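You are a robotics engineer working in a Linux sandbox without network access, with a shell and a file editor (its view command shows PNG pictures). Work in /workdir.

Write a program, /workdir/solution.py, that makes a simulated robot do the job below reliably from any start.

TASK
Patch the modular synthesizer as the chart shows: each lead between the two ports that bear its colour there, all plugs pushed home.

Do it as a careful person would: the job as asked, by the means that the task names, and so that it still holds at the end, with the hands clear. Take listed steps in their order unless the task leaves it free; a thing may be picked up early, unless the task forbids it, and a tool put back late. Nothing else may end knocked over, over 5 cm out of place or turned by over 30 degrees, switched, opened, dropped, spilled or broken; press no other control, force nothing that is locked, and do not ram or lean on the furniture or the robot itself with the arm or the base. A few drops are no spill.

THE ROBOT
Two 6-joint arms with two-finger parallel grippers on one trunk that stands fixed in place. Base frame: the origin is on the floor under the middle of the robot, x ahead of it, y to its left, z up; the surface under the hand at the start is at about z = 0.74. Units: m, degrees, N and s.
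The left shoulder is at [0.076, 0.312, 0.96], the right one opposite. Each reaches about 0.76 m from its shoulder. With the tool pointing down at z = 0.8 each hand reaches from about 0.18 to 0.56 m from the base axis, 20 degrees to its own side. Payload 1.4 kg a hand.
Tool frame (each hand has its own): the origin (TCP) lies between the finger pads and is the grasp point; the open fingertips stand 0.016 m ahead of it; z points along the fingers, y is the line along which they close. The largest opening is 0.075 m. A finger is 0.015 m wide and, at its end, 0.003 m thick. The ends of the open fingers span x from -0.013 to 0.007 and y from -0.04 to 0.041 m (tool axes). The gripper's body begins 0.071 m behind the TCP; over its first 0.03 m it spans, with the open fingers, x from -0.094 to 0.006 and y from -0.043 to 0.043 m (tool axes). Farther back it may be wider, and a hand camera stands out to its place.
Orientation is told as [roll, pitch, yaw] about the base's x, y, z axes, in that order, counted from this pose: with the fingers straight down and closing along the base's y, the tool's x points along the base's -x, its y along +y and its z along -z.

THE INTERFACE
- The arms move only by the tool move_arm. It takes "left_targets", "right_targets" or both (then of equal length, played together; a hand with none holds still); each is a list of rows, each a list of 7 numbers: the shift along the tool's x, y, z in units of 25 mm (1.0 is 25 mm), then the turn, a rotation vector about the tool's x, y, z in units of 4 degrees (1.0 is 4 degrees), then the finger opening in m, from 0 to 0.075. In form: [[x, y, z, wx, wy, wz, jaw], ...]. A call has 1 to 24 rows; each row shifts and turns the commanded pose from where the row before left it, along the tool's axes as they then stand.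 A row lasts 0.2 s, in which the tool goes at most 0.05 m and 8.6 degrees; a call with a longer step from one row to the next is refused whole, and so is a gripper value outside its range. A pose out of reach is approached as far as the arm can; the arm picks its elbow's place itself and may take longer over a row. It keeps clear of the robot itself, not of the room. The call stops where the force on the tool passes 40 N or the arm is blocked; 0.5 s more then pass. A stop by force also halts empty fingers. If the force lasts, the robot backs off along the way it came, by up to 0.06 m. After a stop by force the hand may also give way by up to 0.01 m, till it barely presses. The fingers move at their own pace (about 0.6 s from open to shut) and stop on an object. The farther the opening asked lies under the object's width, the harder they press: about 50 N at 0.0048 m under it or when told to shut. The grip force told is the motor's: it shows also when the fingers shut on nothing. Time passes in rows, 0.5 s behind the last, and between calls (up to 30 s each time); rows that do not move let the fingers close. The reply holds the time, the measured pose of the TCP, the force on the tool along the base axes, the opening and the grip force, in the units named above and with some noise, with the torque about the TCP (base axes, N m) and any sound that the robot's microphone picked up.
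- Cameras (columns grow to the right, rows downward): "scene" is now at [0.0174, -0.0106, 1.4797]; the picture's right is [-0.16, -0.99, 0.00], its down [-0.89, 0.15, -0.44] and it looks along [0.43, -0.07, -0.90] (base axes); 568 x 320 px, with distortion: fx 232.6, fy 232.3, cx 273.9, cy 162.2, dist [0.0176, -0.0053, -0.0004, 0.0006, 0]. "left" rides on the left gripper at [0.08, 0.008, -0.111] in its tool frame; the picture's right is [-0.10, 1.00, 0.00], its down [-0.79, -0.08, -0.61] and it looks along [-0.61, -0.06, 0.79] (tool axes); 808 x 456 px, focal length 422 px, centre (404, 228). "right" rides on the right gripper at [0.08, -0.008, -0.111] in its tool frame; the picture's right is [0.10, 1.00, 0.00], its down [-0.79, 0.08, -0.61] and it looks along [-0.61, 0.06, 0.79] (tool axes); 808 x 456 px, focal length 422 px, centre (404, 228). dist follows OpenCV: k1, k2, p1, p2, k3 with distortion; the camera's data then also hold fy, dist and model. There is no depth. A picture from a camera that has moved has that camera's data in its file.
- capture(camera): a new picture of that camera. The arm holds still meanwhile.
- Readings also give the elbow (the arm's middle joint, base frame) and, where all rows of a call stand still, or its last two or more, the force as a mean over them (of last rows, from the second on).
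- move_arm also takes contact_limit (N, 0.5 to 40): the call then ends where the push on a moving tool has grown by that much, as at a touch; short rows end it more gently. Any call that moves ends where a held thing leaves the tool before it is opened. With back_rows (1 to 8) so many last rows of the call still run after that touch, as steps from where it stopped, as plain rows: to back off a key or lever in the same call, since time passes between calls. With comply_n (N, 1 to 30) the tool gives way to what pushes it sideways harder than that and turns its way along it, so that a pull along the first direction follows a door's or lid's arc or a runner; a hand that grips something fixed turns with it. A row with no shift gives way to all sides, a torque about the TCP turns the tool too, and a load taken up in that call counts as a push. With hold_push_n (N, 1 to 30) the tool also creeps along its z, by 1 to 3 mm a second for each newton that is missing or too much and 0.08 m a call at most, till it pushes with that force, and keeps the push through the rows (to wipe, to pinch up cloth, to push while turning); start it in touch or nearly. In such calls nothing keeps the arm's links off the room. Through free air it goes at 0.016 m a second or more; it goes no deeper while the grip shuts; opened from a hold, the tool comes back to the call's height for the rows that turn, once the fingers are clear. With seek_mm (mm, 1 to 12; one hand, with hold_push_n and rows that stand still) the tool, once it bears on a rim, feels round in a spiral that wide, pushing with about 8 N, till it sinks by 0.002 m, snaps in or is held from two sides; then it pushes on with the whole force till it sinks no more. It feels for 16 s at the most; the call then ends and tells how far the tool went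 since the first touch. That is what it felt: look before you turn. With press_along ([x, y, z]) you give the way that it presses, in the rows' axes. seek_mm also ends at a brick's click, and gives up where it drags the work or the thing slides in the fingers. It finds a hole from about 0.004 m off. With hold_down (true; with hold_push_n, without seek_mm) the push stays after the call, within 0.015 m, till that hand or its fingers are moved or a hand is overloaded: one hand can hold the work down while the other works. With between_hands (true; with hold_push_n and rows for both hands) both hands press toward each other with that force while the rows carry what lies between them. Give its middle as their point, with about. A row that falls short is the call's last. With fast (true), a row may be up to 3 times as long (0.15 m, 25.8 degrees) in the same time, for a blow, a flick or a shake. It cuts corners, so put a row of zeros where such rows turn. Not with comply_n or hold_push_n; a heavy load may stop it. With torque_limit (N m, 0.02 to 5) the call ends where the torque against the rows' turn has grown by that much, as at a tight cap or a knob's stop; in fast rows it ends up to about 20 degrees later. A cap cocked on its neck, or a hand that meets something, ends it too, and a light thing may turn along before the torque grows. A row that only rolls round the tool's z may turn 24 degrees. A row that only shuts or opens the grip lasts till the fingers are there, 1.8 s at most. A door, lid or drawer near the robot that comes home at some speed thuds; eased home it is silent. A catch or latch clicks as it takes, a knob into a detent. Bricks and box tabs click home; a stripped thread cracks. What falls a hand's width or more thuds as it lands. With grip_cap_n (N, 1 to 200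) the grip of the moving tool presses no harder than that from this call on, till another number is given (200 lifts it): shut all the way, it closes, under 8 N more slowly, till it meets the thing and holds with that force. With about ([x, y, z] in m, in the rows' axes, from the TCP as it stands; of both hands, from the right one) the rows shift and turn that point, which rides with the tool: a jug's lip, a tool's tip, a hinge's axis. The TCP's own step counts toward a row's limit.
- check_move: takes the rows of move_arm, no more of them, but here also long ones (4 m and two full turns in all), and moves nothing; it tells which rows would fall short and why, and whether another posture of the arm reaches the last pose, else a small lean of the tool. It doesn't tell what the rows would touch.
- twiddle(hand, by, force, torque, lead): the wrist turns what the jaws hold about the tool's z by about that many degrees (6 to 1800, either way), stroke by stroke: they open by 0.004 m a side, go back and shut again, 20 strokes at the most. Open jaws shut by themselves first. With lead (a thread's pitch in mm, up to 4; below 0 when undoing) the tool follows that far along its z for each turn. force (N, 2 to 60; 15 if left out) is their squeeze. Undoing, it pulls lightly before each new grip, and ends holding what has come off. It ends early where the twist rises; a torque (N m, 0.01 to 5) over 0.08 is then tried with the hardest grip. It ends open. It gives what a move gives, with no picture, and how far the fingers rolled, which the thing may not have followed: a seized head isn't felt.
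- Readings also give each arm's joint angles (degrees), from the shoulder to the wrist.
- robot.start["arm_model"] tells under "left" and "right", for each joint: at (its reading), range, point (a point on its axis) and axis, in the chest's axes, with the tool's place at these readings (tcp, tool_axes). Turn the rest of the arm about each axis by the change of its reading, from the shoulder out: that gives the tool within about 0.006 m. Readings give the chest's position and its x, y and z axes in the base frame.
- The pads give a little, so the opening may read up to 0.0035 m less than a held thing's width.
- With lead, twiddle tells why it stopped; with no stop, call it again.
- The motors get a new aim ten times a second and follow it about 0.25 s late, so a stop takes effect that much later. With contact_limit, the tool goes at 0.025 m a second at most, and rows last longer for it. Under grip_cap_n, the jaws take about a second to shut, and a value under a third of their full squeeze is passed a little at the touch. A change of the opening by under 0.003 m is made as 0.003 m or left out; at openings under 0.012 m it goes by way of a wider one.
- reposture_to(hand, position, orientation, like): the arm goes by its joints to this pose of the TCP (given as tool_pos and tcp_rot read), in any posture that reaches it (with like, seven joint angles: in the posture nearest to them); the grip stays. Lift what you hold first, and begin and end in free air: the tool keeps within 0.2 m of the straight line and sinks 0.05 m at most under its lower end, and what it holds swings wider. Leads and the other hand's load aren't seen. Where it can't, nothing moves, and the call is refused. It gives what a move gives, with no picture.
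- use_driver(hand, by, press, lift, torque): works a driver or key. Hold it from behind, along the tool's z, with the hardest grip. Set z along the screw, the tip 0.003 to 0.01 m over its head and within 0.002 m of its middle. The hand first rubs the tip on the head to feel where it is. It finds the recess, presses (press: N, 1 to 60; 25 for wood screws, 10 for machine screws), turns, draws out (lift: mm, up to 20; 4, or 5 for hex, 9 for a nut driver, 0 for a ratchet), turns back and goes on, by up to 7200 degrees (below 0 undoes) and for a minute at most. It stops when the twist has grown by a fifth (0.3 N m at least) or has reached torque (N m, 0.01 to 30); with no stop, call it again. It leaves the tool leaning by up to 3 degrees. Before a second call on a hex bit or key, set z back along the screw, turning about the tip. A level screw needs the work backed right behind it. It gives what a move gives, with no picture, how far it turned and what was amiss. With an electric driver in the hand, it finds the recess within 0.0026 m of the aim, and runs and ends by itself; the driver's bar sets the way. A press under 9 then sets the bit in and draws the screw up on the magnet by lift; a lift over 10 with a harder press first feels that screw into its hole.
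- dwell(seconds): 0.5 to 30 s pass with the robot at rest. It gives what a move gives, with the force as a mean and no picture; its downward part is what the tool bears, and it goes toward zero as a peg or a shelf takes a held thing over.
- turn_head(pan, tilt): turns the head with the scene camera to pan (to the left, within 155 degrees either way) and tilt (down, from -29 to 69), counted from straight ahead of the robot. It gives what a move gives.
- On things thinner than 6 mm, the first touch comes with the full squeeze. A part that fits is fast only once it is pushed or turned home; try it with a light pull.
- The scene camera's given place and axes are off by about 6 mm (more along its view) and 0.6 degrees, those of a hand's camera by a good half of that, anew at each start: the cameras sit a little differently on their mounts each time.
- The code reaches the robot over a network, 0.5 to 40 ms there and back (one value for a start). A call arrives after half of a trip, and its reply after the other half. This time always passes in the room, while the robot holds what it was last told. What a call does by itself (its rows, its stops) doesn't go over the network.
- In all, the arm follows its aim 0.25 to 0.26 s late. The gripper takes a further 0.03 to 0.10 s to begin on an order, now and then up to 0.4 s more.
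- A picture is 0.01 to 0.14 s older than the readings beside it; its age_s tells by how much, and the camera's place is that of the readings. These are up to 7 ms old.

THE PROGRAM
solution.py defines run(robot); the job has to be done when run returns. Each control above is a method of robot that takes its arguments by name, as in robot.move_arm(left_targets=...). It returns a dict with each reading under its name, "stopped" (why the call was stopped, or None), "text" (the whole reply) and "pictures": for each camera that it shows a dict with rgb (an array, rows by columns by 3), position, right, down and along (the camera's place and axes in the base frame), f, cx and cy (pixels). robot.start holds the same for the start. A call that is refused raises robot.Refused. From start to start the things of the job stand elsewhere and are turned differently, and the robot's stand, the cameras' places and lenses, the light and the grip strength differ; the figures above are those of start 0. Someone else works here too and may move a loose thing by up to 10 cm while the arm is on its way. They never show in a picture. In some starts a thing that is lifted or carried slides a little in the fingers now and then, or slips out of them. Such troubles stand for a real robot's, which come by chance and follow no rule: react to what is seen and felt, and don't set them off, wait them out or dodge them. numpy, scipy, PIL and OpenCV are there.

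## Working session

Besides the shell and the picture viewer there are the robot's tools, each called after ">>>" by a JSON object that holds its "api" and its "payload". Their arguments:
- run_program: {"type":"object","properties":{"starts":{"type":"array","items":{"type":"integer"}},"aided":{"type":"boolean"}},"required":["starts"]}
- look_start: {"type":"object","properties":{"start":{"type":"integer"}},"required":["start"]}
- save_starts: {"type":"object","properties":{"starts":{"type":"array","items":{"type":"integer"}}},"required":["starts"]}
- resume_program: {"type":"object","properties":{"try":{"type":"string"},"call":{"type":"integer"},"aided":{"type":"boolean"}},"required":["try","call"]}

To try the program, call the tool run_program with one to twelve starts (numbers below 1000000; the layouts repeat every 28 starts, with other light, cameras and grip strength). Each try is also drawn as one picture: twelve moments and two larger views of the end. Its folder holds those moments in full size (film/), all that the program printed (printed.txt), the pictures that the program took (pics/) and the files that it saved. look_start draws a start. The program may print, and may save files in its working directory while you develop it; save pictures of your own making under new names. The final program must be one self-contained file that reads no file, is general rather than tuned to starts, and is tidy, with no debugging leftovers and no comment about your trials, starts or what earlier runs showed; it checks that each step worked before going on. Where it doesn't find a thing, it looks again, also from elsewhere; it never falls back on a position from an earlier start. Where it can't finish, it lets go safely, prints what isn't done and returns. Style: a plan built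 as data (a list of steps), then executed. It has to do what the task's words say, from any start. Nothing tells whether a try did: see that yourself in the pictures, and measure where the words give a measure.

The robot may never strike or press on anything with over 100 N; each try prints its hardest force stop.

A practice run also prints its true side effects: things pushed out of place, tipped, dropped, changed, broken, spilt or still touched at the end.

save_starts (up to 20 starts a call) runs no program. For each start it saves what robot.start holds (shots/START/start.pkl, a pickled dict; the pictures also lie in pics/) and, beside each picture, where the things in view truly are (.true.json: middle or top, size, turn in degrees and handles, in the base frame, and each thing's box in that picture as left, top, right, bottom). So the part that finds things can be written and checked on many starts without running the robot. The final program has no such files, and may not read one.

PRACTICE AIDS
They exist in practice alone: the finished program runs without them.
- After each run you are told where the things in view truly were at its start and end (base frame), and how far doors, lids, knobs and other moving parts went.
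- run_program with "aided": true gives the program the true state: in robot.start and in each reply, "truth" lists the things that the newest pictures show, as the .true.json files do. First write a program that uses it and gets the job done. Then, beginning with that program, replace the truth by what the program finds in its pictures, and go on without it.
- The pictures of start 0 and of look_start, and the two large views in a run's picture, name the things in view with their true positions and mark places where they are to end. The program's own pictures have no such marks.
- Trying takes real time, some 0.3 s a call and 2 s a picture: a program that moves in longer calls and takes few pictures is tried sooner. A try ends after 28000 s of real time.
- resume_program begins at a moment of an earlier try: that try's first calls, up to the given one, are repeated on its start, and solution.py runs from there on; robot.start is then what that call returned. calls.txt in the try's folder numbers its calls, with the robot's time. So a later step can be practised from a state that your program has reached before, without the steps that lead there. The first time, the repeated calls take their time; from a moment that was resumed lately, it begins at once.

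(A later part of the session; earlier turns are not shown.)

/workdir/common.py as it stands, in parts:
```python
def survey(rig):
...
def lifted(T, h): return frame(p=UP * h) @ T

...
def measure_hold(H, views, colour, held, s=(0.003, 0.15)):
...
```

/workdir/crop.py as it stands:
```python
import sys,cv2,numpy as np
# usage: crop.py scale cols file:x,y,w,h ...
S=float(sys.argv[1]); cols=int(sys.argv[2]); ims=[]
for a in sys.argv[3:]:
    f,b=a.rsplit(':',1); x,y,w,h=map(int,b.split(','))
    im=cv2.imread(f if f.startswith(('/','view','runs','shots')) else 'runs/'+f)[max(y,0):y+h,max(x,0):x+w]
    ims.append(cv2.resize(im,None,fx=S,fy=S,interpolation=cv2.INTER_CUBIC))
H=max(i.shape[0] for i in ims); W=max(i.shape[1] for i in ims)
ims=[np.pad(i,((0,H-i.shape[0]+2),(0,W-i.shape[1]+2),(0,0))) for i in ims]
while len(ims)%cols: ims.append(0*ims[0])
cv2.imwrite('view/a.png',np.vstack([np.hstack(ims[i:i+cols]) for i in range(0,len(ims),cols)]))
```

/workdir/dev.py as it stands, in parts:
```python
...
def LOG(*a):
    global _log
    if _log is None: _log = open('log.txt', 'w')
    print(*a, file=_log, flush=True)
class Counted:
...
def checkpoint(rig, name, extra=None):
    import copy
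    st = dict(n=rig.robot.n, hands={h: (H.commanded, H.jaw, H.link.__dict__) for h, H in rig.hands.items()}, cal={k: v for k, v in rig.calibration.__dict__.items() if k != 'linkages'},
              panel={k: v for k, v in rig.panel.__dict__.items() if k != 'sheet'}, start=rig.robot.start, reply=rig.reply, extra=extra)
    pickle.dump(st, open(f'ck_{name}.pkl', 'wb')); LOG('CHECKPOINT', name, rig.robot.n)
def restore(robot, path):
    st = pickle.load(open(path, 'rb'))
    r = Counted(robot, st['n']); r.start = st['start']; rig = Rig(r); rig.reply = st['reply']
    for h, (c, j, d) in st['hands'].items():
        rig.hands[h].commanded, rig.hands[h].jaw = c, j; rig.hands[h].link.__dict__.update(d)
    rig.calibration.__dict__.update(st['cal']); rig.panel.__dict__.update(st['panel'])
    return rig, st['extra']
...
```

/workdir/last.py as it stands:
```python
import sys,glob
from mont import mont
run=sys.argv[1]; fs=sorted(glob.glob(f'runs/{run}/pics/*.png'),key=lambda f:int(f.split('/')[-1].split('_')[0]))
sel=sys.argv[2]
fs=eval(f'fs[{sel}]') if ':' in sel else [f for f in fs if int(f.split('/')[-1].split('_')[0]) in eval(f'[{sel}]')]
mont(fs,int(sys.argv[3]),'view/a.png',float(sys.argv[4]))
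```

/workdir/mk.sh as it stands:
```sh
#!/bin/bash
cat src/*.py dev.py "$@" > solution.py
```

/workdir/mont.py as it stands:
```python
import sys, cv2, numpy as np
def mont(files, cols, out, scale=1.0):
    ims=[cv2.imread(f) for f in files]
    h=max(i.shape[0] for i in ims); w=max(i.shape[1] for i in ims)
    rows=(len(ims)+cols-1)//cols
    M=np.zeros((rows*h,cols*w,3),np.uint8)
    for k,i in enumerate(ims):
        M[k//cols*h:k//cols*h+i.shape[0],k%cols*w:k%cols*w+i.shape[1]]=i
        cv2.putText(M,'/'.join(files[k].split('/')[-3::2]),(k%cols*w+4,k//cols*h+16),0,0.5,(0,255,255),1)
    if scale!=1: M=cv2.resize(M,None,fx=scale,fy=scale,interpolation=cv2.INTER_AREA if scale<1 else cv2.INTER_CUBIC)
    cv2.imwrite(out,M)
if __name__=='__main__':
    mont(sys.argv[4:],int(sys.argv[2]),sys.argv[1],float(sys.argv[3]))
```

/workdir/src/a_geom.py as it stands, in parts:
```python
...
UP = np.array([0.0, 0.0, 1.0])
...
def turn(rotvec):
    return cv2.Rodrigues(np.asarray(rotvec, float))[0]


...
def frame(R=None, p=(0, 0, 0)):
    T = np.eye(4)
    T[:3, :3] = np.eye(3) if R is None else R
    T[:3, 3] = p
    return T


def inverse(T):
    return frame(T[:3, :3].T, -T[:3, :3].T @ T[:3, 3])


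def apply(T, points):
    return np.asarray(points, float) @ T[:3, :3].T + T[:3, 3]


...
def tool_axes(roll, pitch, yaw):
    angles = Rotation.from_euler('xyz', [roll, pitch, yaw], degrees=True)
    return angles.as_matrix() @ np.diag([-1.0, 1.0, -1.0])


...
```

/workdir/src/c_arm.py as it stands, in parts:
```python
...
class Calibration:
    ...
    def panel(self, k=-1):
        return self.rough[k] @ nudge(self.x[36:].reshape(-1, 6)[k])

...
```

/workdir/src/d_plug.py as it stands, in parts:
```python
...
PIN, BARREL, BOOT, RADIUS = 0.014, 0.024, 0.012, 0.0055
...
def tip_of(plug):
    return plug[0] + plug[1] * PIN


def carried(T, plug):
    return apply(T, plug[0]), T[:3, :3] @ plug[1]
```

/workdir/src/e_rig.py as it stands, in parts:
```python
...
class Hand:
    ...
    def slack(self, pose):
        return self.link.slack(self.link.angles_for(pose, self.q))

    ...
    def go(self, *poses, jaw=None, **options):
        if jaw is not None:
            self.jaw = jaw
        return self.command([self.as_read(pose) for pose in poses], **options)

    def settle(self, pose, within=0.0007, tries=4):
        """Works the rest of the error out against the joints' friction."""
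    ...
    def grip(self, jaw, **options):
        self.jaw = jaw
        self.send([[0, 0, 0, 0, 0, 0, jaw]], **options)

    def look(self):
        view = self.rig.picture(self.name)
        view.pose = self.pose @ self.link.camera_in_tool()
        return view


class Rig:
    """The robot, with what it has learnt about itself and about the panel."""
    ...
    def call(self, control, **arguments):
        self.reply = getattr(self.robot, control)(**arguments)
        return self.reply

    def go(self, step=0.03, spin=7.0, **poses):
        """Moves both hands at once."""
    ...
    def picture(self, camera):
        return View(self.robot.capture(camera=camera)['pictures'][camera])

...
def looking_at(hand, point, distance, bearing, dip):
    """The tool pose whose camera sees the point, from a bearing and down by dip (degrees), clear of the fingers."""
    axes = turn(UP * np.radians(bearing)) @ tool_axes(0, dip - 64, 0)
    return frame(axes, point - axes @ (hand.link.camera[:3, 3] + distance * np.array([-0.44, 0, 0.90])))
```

```bash
cd /workdir && tail -25 runs/009_start0/solution.py; cat runs/009_start0/log.txt | cut -c1-200 | tail -45; python3 crop.py 1.0 2 $(ls runs/008_start0/pics/*_right.png | sed -n '2p;3p;4p;5p' | sed 's/$/:0,0,808,456/')
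```

```text
    z = -UP * np.cos(t) + d * np.sin(t); x = d * np.cos(t) + UP * np.sin(t)
    Rm = np.c_[x, np.cross(z, x), z]
    return frame(Rm, c + d * along - Rm @ np.array([-0.001, 0, 0.0125]))

def lifted(T, h): return frame(p=UP * h) @ T

def run(robot):
    rig, _ = restore(robot, '/workdir/runs/008_start0/ck_survey.pkl')
    L, R = rig.hands['left'], rig.hands['right']
    L.go(looking_at(L, np.array([0.32, 0.26, 0.754]), 0.25, 0, 70))
    p = max(plugs_in(L.look(), 'red'), key=lambda p: p[0][0]); c, d = middle(p), unit(p[1] * (1, 1, 0))
    LOG('slack', [(th, L.slack(pick_pose(c, d, th))) for th in (90, 70, 60, 55, 50)])
    T = pick_pose(c, d, 58, -0.004)
    L.go(lifted(T, 0.12), jaw=0.03); L.go(lifted(T, 0.03))
    p = min(plugs_in(L.look(), 'red'), key=lambda p: np.linalg.norm(middle(p) - c)); c, d = middle(p), unit(p[1] * (1, 1, 0))
    T = pick_pose(c, d, 58, -0.004)
    L.go(lifted(T, 0.015)); L.settle(lifted(T, 0.015)); plugs_in(L.look(), 'red')
    R.go(looking_at(R, np.array([0.32, 0.26, 0.8]), 0.45, 85, 30)); R.look()
    checkpoint(rig, 'over', (c, d, T))
    L.go(lifted(T, -0.004), step=0.002, contact_limit=6); LOG('down', (inverse(T) @ L.pose)[:3, 3], L.pose[2, 3] - T[2, 3]); L.look(); R.look()
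    L.grip(0.0); L.look()
    for h in (0.03, 0.08, 0.15):
        L.go(lifted(T, h), step=0.015); L.look(); R.look()
    rig.picture('scene')
    checkpoint(rig, 'lifted', (c, d, T))
#26 move_arm left t=39.2 6  [0.3145, 0.2479, 0.8678] F [0.0, 0.8, 0.4] w 0.075 0.1  
#27 capture left file 3
   plug 0.93 [40] [0.2949 0.2592 0.7543] [ 0.01  -1.     0.003]
   plug 0.92 [40] [0.3328 0.2595 0.7543] [ 0.006 -1.     0.003]
   plug 0.56 [20] [0.3344 0.2751 0.7545] [0.183 0.983 0.001]
slack [(90, np.float64(27.80560009374472)), (70, np.float64(40.77495822750983)), (60, np.float64(46.50425563796364)), (55, np.float64(48.644533515217326)), (50, np.float64(51.12117252948516))]
#28 move_arm left t=42.9 14  [0.3393, 0.2696, 0.8801] F [2.2, 0.6, -0.2] w 0.03 0.1  
#29 move_arm left t=44.2 4  [0.3393, 0.2701, 0.7906] F [0.1, 0.4, 1.7] w 0.03 0.0  
#30 capture left file 6
   plug 0.94 [40] [0.3332 0.262  0.7542] [ 0.011 -1.     0.005]
   plug 0.91 [37] [0.2951 0.2615 0.7541] [ 0.014 -1.     0.006]
   plug 0.71 [18] [0.2951 0.2671 0.7543] [-0.068  0.998  0.003]
   plug 0.7 [19] [0.334  0.2737 0.7544] [0.138 0.99  0.001]
#31 move_arm left t=45.2 1  [0.3398, 0.2718, 0.7753] F [-0.5, 0.0, 1.8] w 0.03 0.0  
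   settle [ 0.3  0.2 -0.3] 0.67
#32 capture left file 8
   plug 0.94 [37] [0.2955 0.2619 0.7543] [ 0.015 -1.     0.003]
   plug 0.92 [40] [0.3334 0.2623 0.7542] [ 0.006 -1.     0.004]
   plug 0.81 [17] [0.2947 0.2721 0.7544] [-0.155  0.988  0.001]
   plug 0.7 [18] [0.3345 0.276  0.7544] [0.145 0.989 0.001]
#33 move_arm right t=48.7 13  [0.2929, -0.0002, 0.9795] F [-1.7, -2.2, -0.5] w 0.075 0.0  
#34 capture right file 10
CHECKPOINT over 34
#35 move_arm left t=51.3 10 {'contact_limit': 6} [0.3391, 0.27, 0.7638] F [2.8, 1.2, -1.2] w 0.03 0.1 stopped in row 10 (left hand): the force on the tool changed by as much as was asked; the commande
down [ 0.00364199  0.00088013 -0.00230336] 0.003883322899914332
#36 capture left file 12
#37 capture right file 13
#38 move_arm left t=52.3 1  [0.3393, 0.2705, 0.7637] F [1.0, 1.8, -0.6] w 0.0095 49.8  
#39 capture left file 15
#40 move_arm left t=53.2 2  [0.3403, 0.2732, 0.7887] F [0.2, 0.0, -2.9] w 0.0095 49.9  
#41 capture left file 17
#42 capture right file 18
#43 move_arm left t=54.6 4  [0.3415, 0.2729, 0.8393] F [0.8, 0.1, -1.9] w 0.0095 49.8  
#44 capture left file 20
#45 capture right file 21
#46 move_arm left t=56.2 5  [0.3424, 0.2718, 0.9091] F [0.2, 0.0, -2.1] w 0.0095 49.5  
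#47 capture left file 23
#48 capture right file 24
#49 capture scene file 25
CHECKPOINT lifted 49
```

View /workdir/view/a.png

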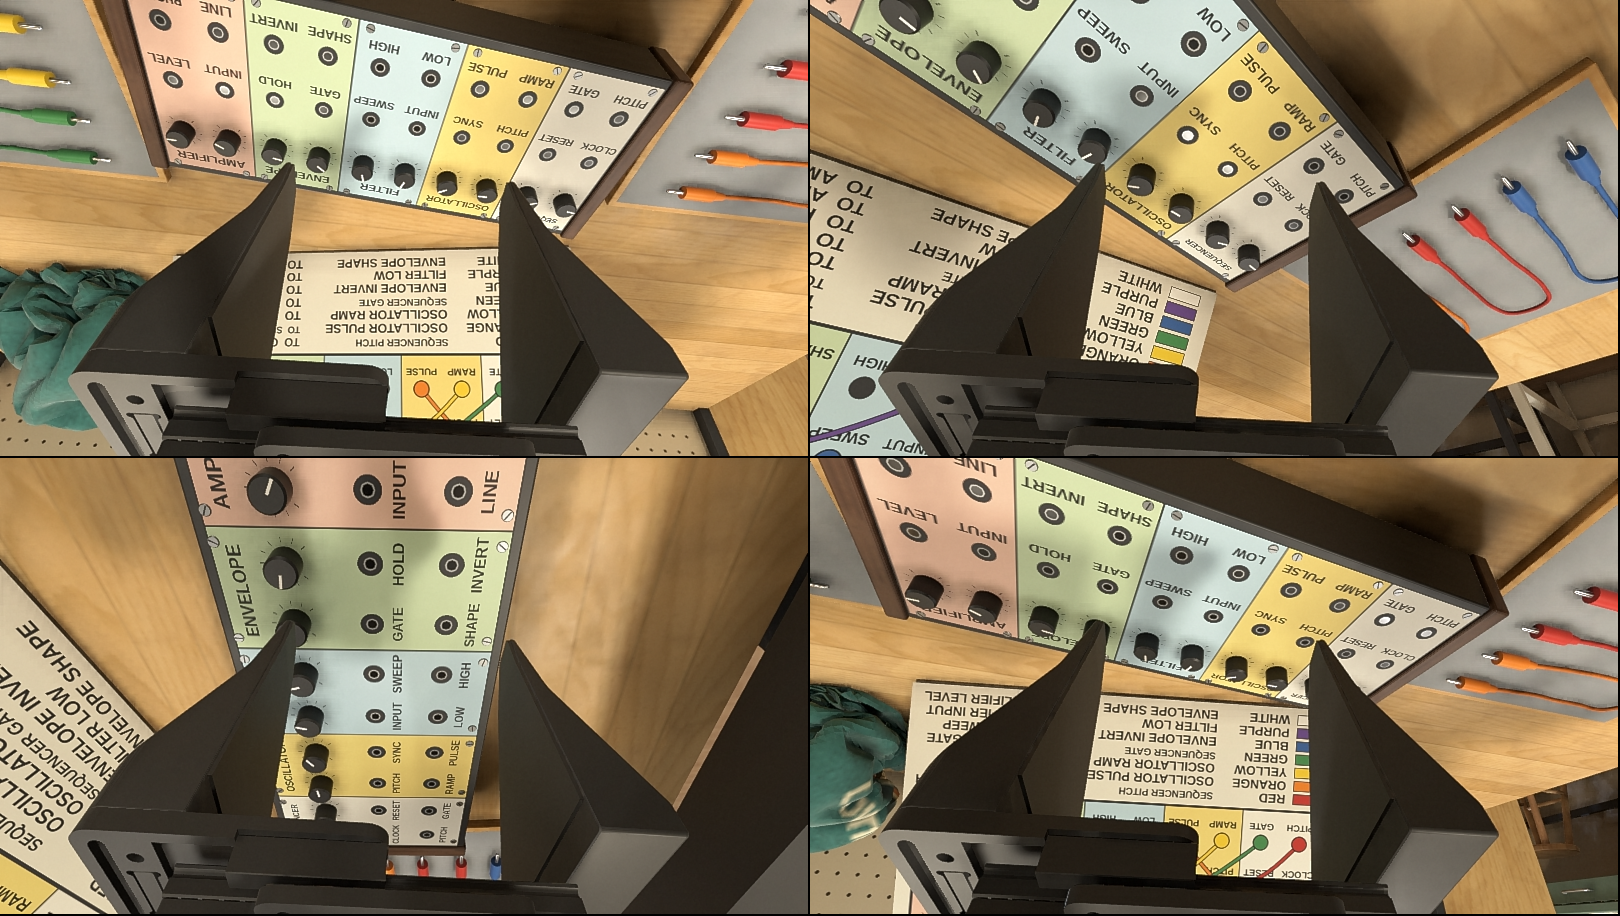

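```bash
cd /workdir && cat >> common.py <<'EOF'

def theta_of(held): return np.degrees(np.arctan2(held[1][0], held[1][2]))

def pivoted(held, deg, pivot=np.array([0.0, 0, 0.011])):
    return carried(frame(p=pivot) @ frame(turn([0, -np.radians(deg), 0])) @ frame(p=-pivot), held)

def cheek_pose(H, P, held, depth, tilt=12, skew=20):
    """the tool pose whose pin's tip is depth inside the cheek on this hand's side"""
    axes = P[:3, :3] @ turn(UP * np.radians(H.side * (90 - skew))) @ tool_axes(0, -tilt, 0)
    return frame(axes, apply(P, (0.01, H.side * (0.1665 - depth), -0.018)) - axes @ tip_of(held))
EOF
cat > exp9.py <<'EOF'

def truth(r, word='red plug'):
    return [(t['centre'], t.get('tilt')) for t in r.get('truth', []) if word in t['name']]
def run(robot):
    rig, (c, d, T) = restore(robot, '/workdir/runs/009_start0/ck_over.pkl')
    L, R = rig.hands['left'], rig.hands['right']; P = rig.calibration.panel()
    L.go(lifted(T, -0.004), step=0.002, contact_limit=6); held = carried(inverse(L.pose), (c + d * BARREL / 2, d))
    L.grip(0); L.go(lifted(T, 0.04))
    held = measure_hold(L, [L.look()], 'red', held)
    G = cheek_pose(L, P, held, -0.008); LOG('slack', L.slack(G))
    R.go(looking_at(R, apply(P, (0.01, 0.18, 0)), 0.3, 60, 35))
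    L.go(lifted(G, 0.03), G); L.settle(G, 0.002); L.look(); R.look()
    checkpoint(rig, 'cheek', held)
    L.grip(0, grip_cap_n=3)
    path = [cheek_pose(L, P, pivoted(held, a), e) for a, e in ((0, 0), (12, 0.003), (24, 0.004), (36, 0.004))]
    for k, T in enumerate(path):
        L.go(T, step=0.003); v = L.look(); R.look()
        measure_hold(L, [v], 'red', pivoted(held, 12 * k), (0.003, 0.3))
    L.grip(0, grip_cap_n=200)
    L.go(cheek_pose(L, P, pivoted(held, 36), -0.01))
    held = measure_hold(L, [L.look()], 'red', pivoted(held, 36), (0.003, 0.3))
    checkpoint(rig, 'turned', held)
    R.go(frame(tool_axes(0, -45, 60), (0.25, -0.15, 0.95)))
    L.go(frame(tool_axes(0, 0, 0), (0.30, 0.22, 1.0)), frame(tool_axes(0, -30, -30), (0.30, 0.15, 1.12))); rig.call('dwell', seconds=3); R.look(); L.look(); rig.picture('scene')
    L.go(frame(tool_axes(0, -60, -30) @ turn(UP * np.pi / 2), (0.30, 0.15, 1.15))); rig.call('dwell', seconds=3); R.look(); L.look(); rig.picture('scene')
EOF
./mk.sh common.py exp9.py
```

```text
(no output)
```

>>> {"api": "resume_program", "payload": {"try": "009_start0", "call": 34}}

```text
start 0: the program ran to its end; ended at 83 s after 35 calls; force stops 0; side effects: red patch b is still touched; picture: runs/023_start0/film.png
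truly, at the start (base frame, m): red patch lead middle [0.325, 0.353, 0.751]; red plug middle [0.306, 0.256, 0.754], turned 31.0 degrees; red plug middle [0.344, 0.256, 0.754], turned 89.0 degrees; orange patch lead middle [0.398, 0.353, 0.751]; orange plug middle [0.378, 0.256, 0.754], turned 38.0 degrees; orange plug middle [0.416, 0.256, 0.754], turned 161.0 degrees; yellow patch lead middle [0.36, -0.352, 0.751]; yellow plug middle [0.34, -0.256, 0.754], turned 92.0 degrees; yellow plug middle [0.378, -0.256, 0.754], turned 144.0 degrees; green patch lead middle [0.43, -0.352, 0.751]; green plug middle [0.41, -0.255, 0.754], turned 165.0 degrees; green plug middle [0.448, -0.255, 0.754], turned 21.0 degrees; blue patch lead middle [0.254, 0.353, 0.751]; blue plug middle [0.234, 0.256, 0.754], turned 37.0 degrees; blue plug middle [0.272, 0.256, 0.754], turned 50.0 degrees; purple patch lead middle [0.22, -0.353, 0.751]
truly, at the end (base frame, m): red patch lead middle [0.285, 0.105, 1.027]; red plug middle [0.299, 0.09, 0.861], turned -123.0 degrees; red plug middle [0.32, 0.137, 1.135], turned 97.0 degrees; orange patch lead middle [0.398, 0.353, 0.751]; orange plug middle [0.38, 0.256, 0.755], turned 12.0 degrees; orange plug middle [0.416, 0.256, 0.755], turned 166.0 degrees; yellow patch lead middle [0.36, -0.352, 0.751]; yellow plug middle [0.34, -0.256, 0.754], turned 92.0 degrees; yellow plug middle [0.378, -0.256, 0.754], turned 144.0 degrees; green patch lead middle [0.43, -0.352, 0.751]; green plug middle [0.41, -0.255, 0.754], turned 165.0 degrees; green plug middle [0.448, -0.255, 0.754], turned 21.0 degrees; blue patch lead middle [0.254, 0.353, 0.751]; blue plug middle [0.234, 0.256, 0.754], turned 108.0 degrees; blue plug middle [0.272, 0.256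, 0.755], turned 122.0 degrees; purple patch lead middle [0.22, -0.353, 0.751]
```

```bash
cd /workdir && cat runs/023_start0/log.txt | cut -c1-200; python3 last.py 023_start0 -18: 3 0.66
```

```text
#35 move_arm left t=51.5 10 {'contact_limit': 6} [0.3392, 0.2697, 0.7635] F [2.5, 1.4, -1.2] w 0.03 0.1 stopped in row 10 (left hand): the force on the tool changed by as much as was asked; the comman
#36 move_arm left t=52.4 1  [0.3399, 0.2701, 0.7638] F [2.6, 1.1, -0.5] w 0.0095 50.1  
#37 move_arm left t=53.4 2  [0.3399, 0.2735, 0.7991] F [0.4, 0.1, -2.3] w 0.0095 50.0  
#38 capture left file 5
   hold left [ 9.3 -0.4 24.5] theta 58.5 -0.001 [20]
slack 33.08799554107936
#39 move_arm right t=54.9 4  [0.2781, 0.08, 0.9034] F [-2.9, -3.5, -0.8] w 0.075 0.0  
#40 move_arm left t=57.3 9  [0.3581, 0.1819, 0.8051] F [-0.5, -0.2, 1.0] w 0.0095 49.7  
   settle [-1.  -0.9  1. ] 0.68
#41 capture left file 8
#42 capture right file 9
CHECKPOINT cheek 42
#43 move_arm left t=58.5 1 {'grip_cap_n': 3} [0.3582, 0.1821, 0.8051] F [0.4, -0.2, 1.3] w 0.0104 6.5  
#44 move_arm left t=59.7 3  [0.3564, 0.1744, 0.8051] F [-2.9, 1.3, 0.8] w 0.0104 6.3  
#45 capture left file 12
#46 capture right file 13
   hold left [ 8.9 -0.3 25.3] theta 59.8 0.001 [20]
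#47 move_arm left t=61.2 4  [0.3548, 0.1713, 0.8067] F [-0.1, 3.6, -0.7] w 0.0104 6.7  
#48 capture left file 15
#49 capture right file 16
   hold left [ 7.6 -0.2 26.9] theta 52.2 -0.0 [21]
#50 move_arm left t=63.1 3  [0.3517, 0.1656, 0.808] F [2.1, 1.0, -0.3] w 0.0107 4.6  
#51 capture left file 18
#52 capture right file 19
   hold left [ 3.8 -0.2 27.3] theta 39.0 -0.006 [9]
#53 move_arm left t=64.4 3  [0.3492, 0.1617, 0.809] F [-1.6, 4.7, -1.0] w 0.0107 5.1  
#54 capture left file 21
#55 capture right file 22
   hold left [ 0.1 -0.5 27.6] theta 24.8 0.002 [7]
#56 move_arm left t=65.8 1 {'grip_cap_n': 200} [0.3493, 0.1618, 0.8088] F [2.9, 1.9, 1.1] w 0.0097 50.4  
#57 move_arm left t=66.5 1  [0.3488, 0.1685, 0.8094] F [2.9, -2.1, 0.5] w 0.0097 49.8  
#58 capture left file 25
   hold left [ 3.1 -0.3 27.9] theta 32.7 0.003 [9]
CHECKPOINT turned 58
#59 move_arm right t=68.9 8  [0.2528, -0.1473, 0.9543] F [0.3, 0.3, -0.1] w 0.075 0.1  
#60 move_arm left t=72.9 17  [0.3078, 0.1415, 1.1217] F [0.4, 1.0, -2.2] w 0.0097 50.3  
#61 dwell right t=76.4 0 {'seconds': 3} [0.2524, -0.1475, 0.9542] F [0.2, 0.6, 0.2] w 0.075 0.1  
#62 capture right file 29
#63 capture left file 30
#64 capture scene file 31
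#65 move_arm left t=79.8 14  [0.3027, 0.1443, 1.159] F [-0.9, -0.2, 1.5] w 0.0097 50.3  
#66 dwell right t=83.3 0 {'seconds': 3} [0.2522, -0.1478, 0.9537] F [-0.3, -0.2, 0.8] w 0.075 0.1  
#67 capture right file 34
#68 capture left file 35
#69 capture scene file 36
```

View /workdir/view/a.png

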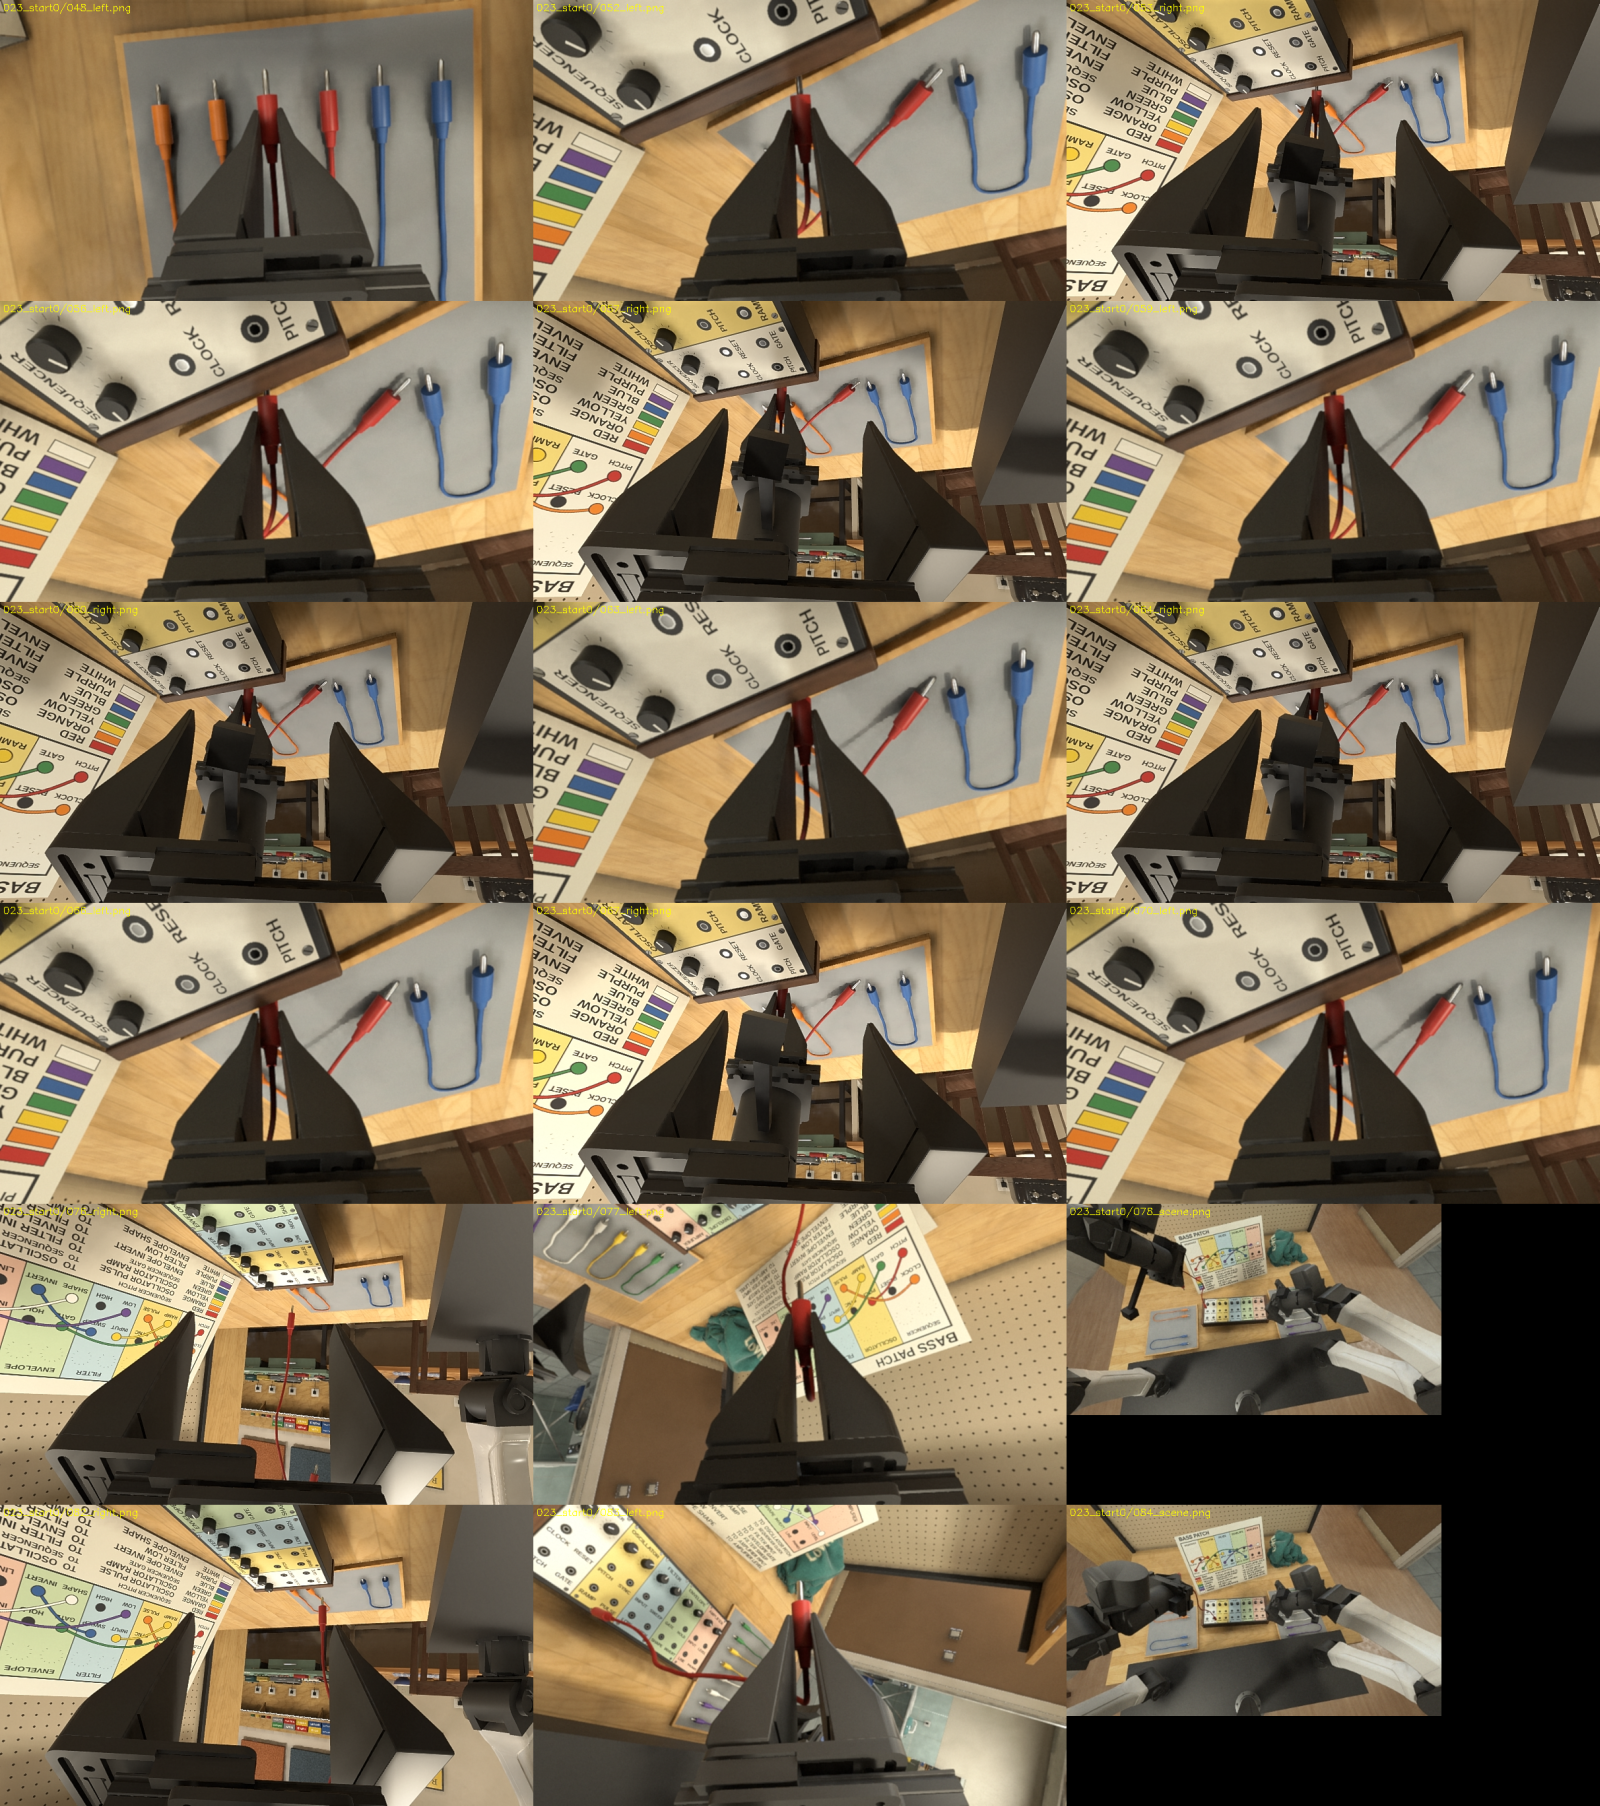

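```bash
cd /workdir && python3 crop.py 3 5 $(for n in 048 052 066 070 077; do echo 023_start0/pics/${n}_left.png:350,80,110,260; done)
```

```text
(no output)
```

View /workdir/view/a.png

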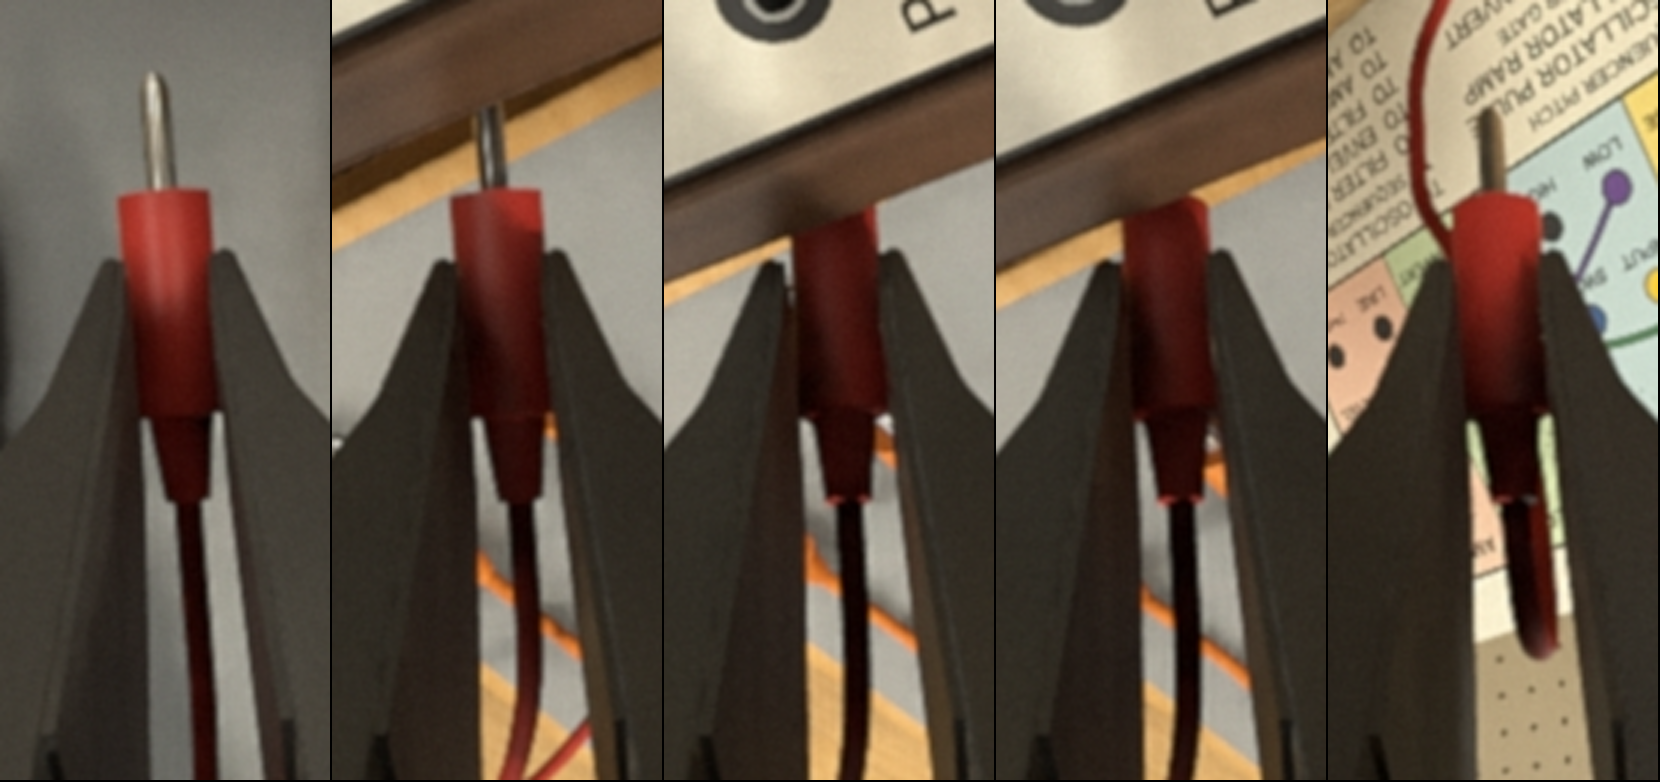

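```bash
cd /workdir && python3 - <<'EOF'
import json,glob,collections
names=collections.Counter()
for f in glob.glob('shots/*/pics/*.true.json'):
    d=json.load(open(f)); d=d if isinstance(d,list) else d.get('things',d)
    for t in d: names[t['name']]+=1
print(names)
EOF
python3 - <<'EOF'
import sys; sys.path.insert(0,'/workdir')
import os; os.chdir('/workdir')
from mont import mont
import glob
fs=[glob.glob(f'shots/{s}/pics/*scene.png')[0] for s in (1,2,3,5,8,11,15,17,20,23,25,27)]
mont(fs,3,'view/a.png',0.95)
EOF
```

```text
Counter({'red plug': 168, 'orange plug': 168, 'yellow plug': 168, 'green plug': 168, 'blue plug': 168, 'red patch lead': 84, 'orange patch lead': 84, 'yellow patch lead': 84, 'green patch lead': 84, 'blue patch lead': 84, 'purple patch lead': 84})
```

View /workdir/view/a.png

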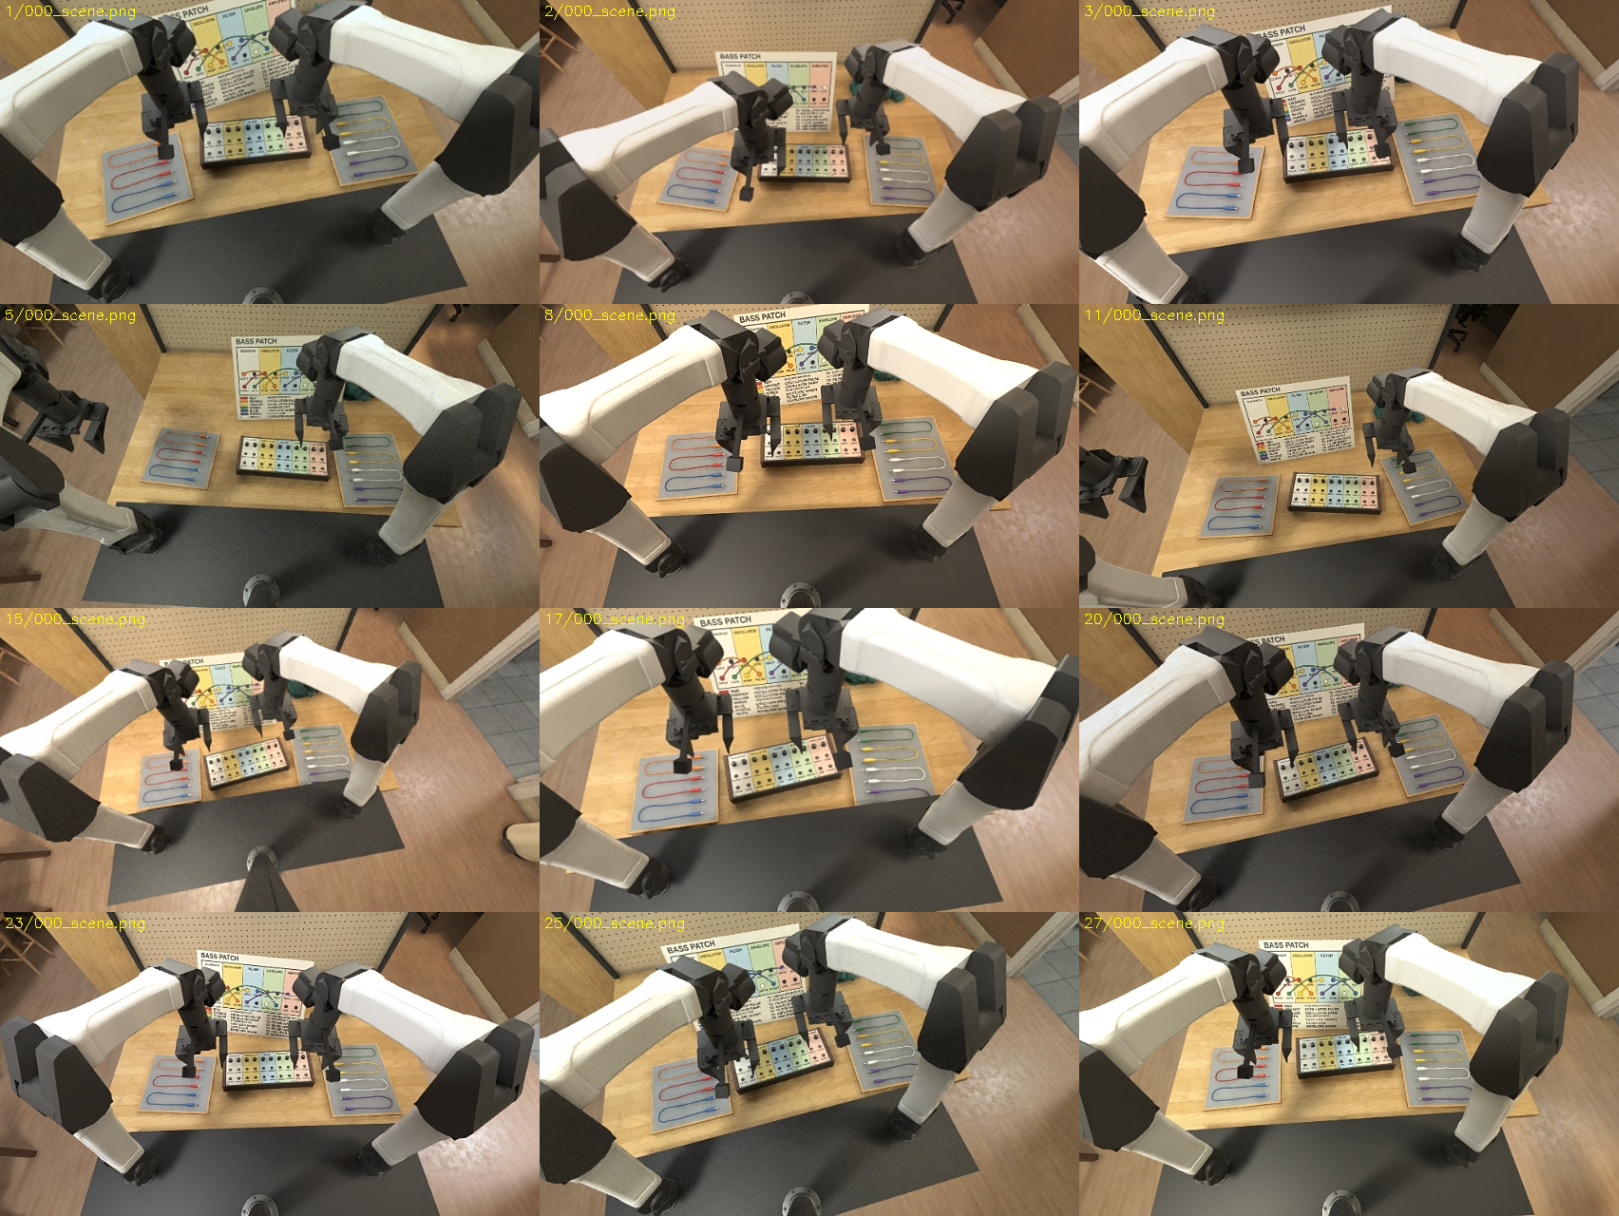

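```bash
cd /workdir && ls runs/005_start0/pics runs/004_start0/pics runs/002_start1/pics | grep png | tr '\n' ' '; python3 last.py 004_start0 0:12 4 0.5
```

```text
000_left.png 000_right.png 000_scene.png 000_left.png 000_right.png 000_scene.png 002_right.png 000_left.png 000_right.png 000_scene.png 002_right.png 004_right.png 006_right.png 009_right.png 011_right.png 013_right.png 016_right.png 018_right.png 020_right.png 024_left.png 026_left.png 027_scene.png 029_left.png 030_right.png 032_left.png 033_right.png 
```

View /workdir/view/a.png

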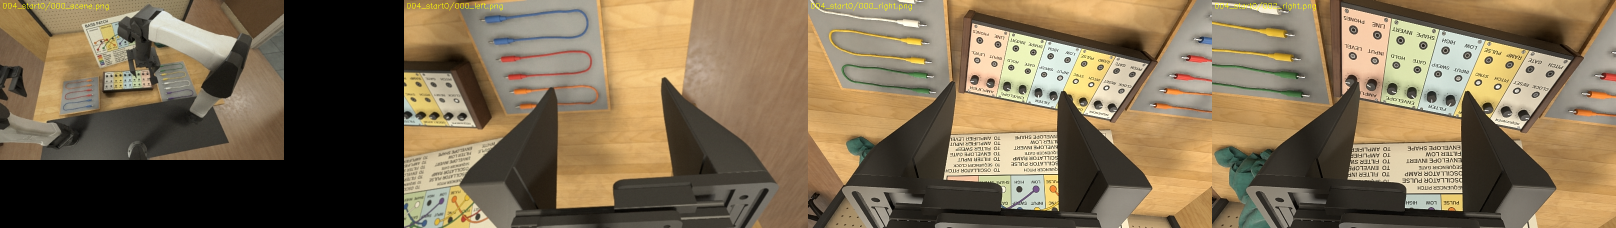

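```bash
cd /workdir && cat > exp10.py <<'EOF'

def keep(v, name): pickle.dump((v.rgb, v.pose, v.f, v.c, v.dist), open(f'{name}.pkl', 'wb'))
def run(robot):
    rig = Rig(Counted(robot)); L, R = rig.hands['left'], rig.hands['right']
    survey(rig)
    checkpoint(rig, 'survey')
    keep(rig.picture('scene'), 'scene')
    P = rig.calibration.panel()
    for k, (d, b, dip) in enumerate([(0.36, 0, 32), (0.32, 20, 40)]):
        R.go(looking_at(R, apply(P, (0.24, 0, 0.10)), d, b, dip)); keep(R.look(), f'chart{k}')
    for H in (L, R):
        H.go(looking_at(H, apply(P, (0.02, 0.30 * H.side, -0.034)), 0.30, 0, 66)); keep(H.look(), 'tray' + H.name)
EOF
./mk.sh common.py exp10.py
```

```text
(no output)
```

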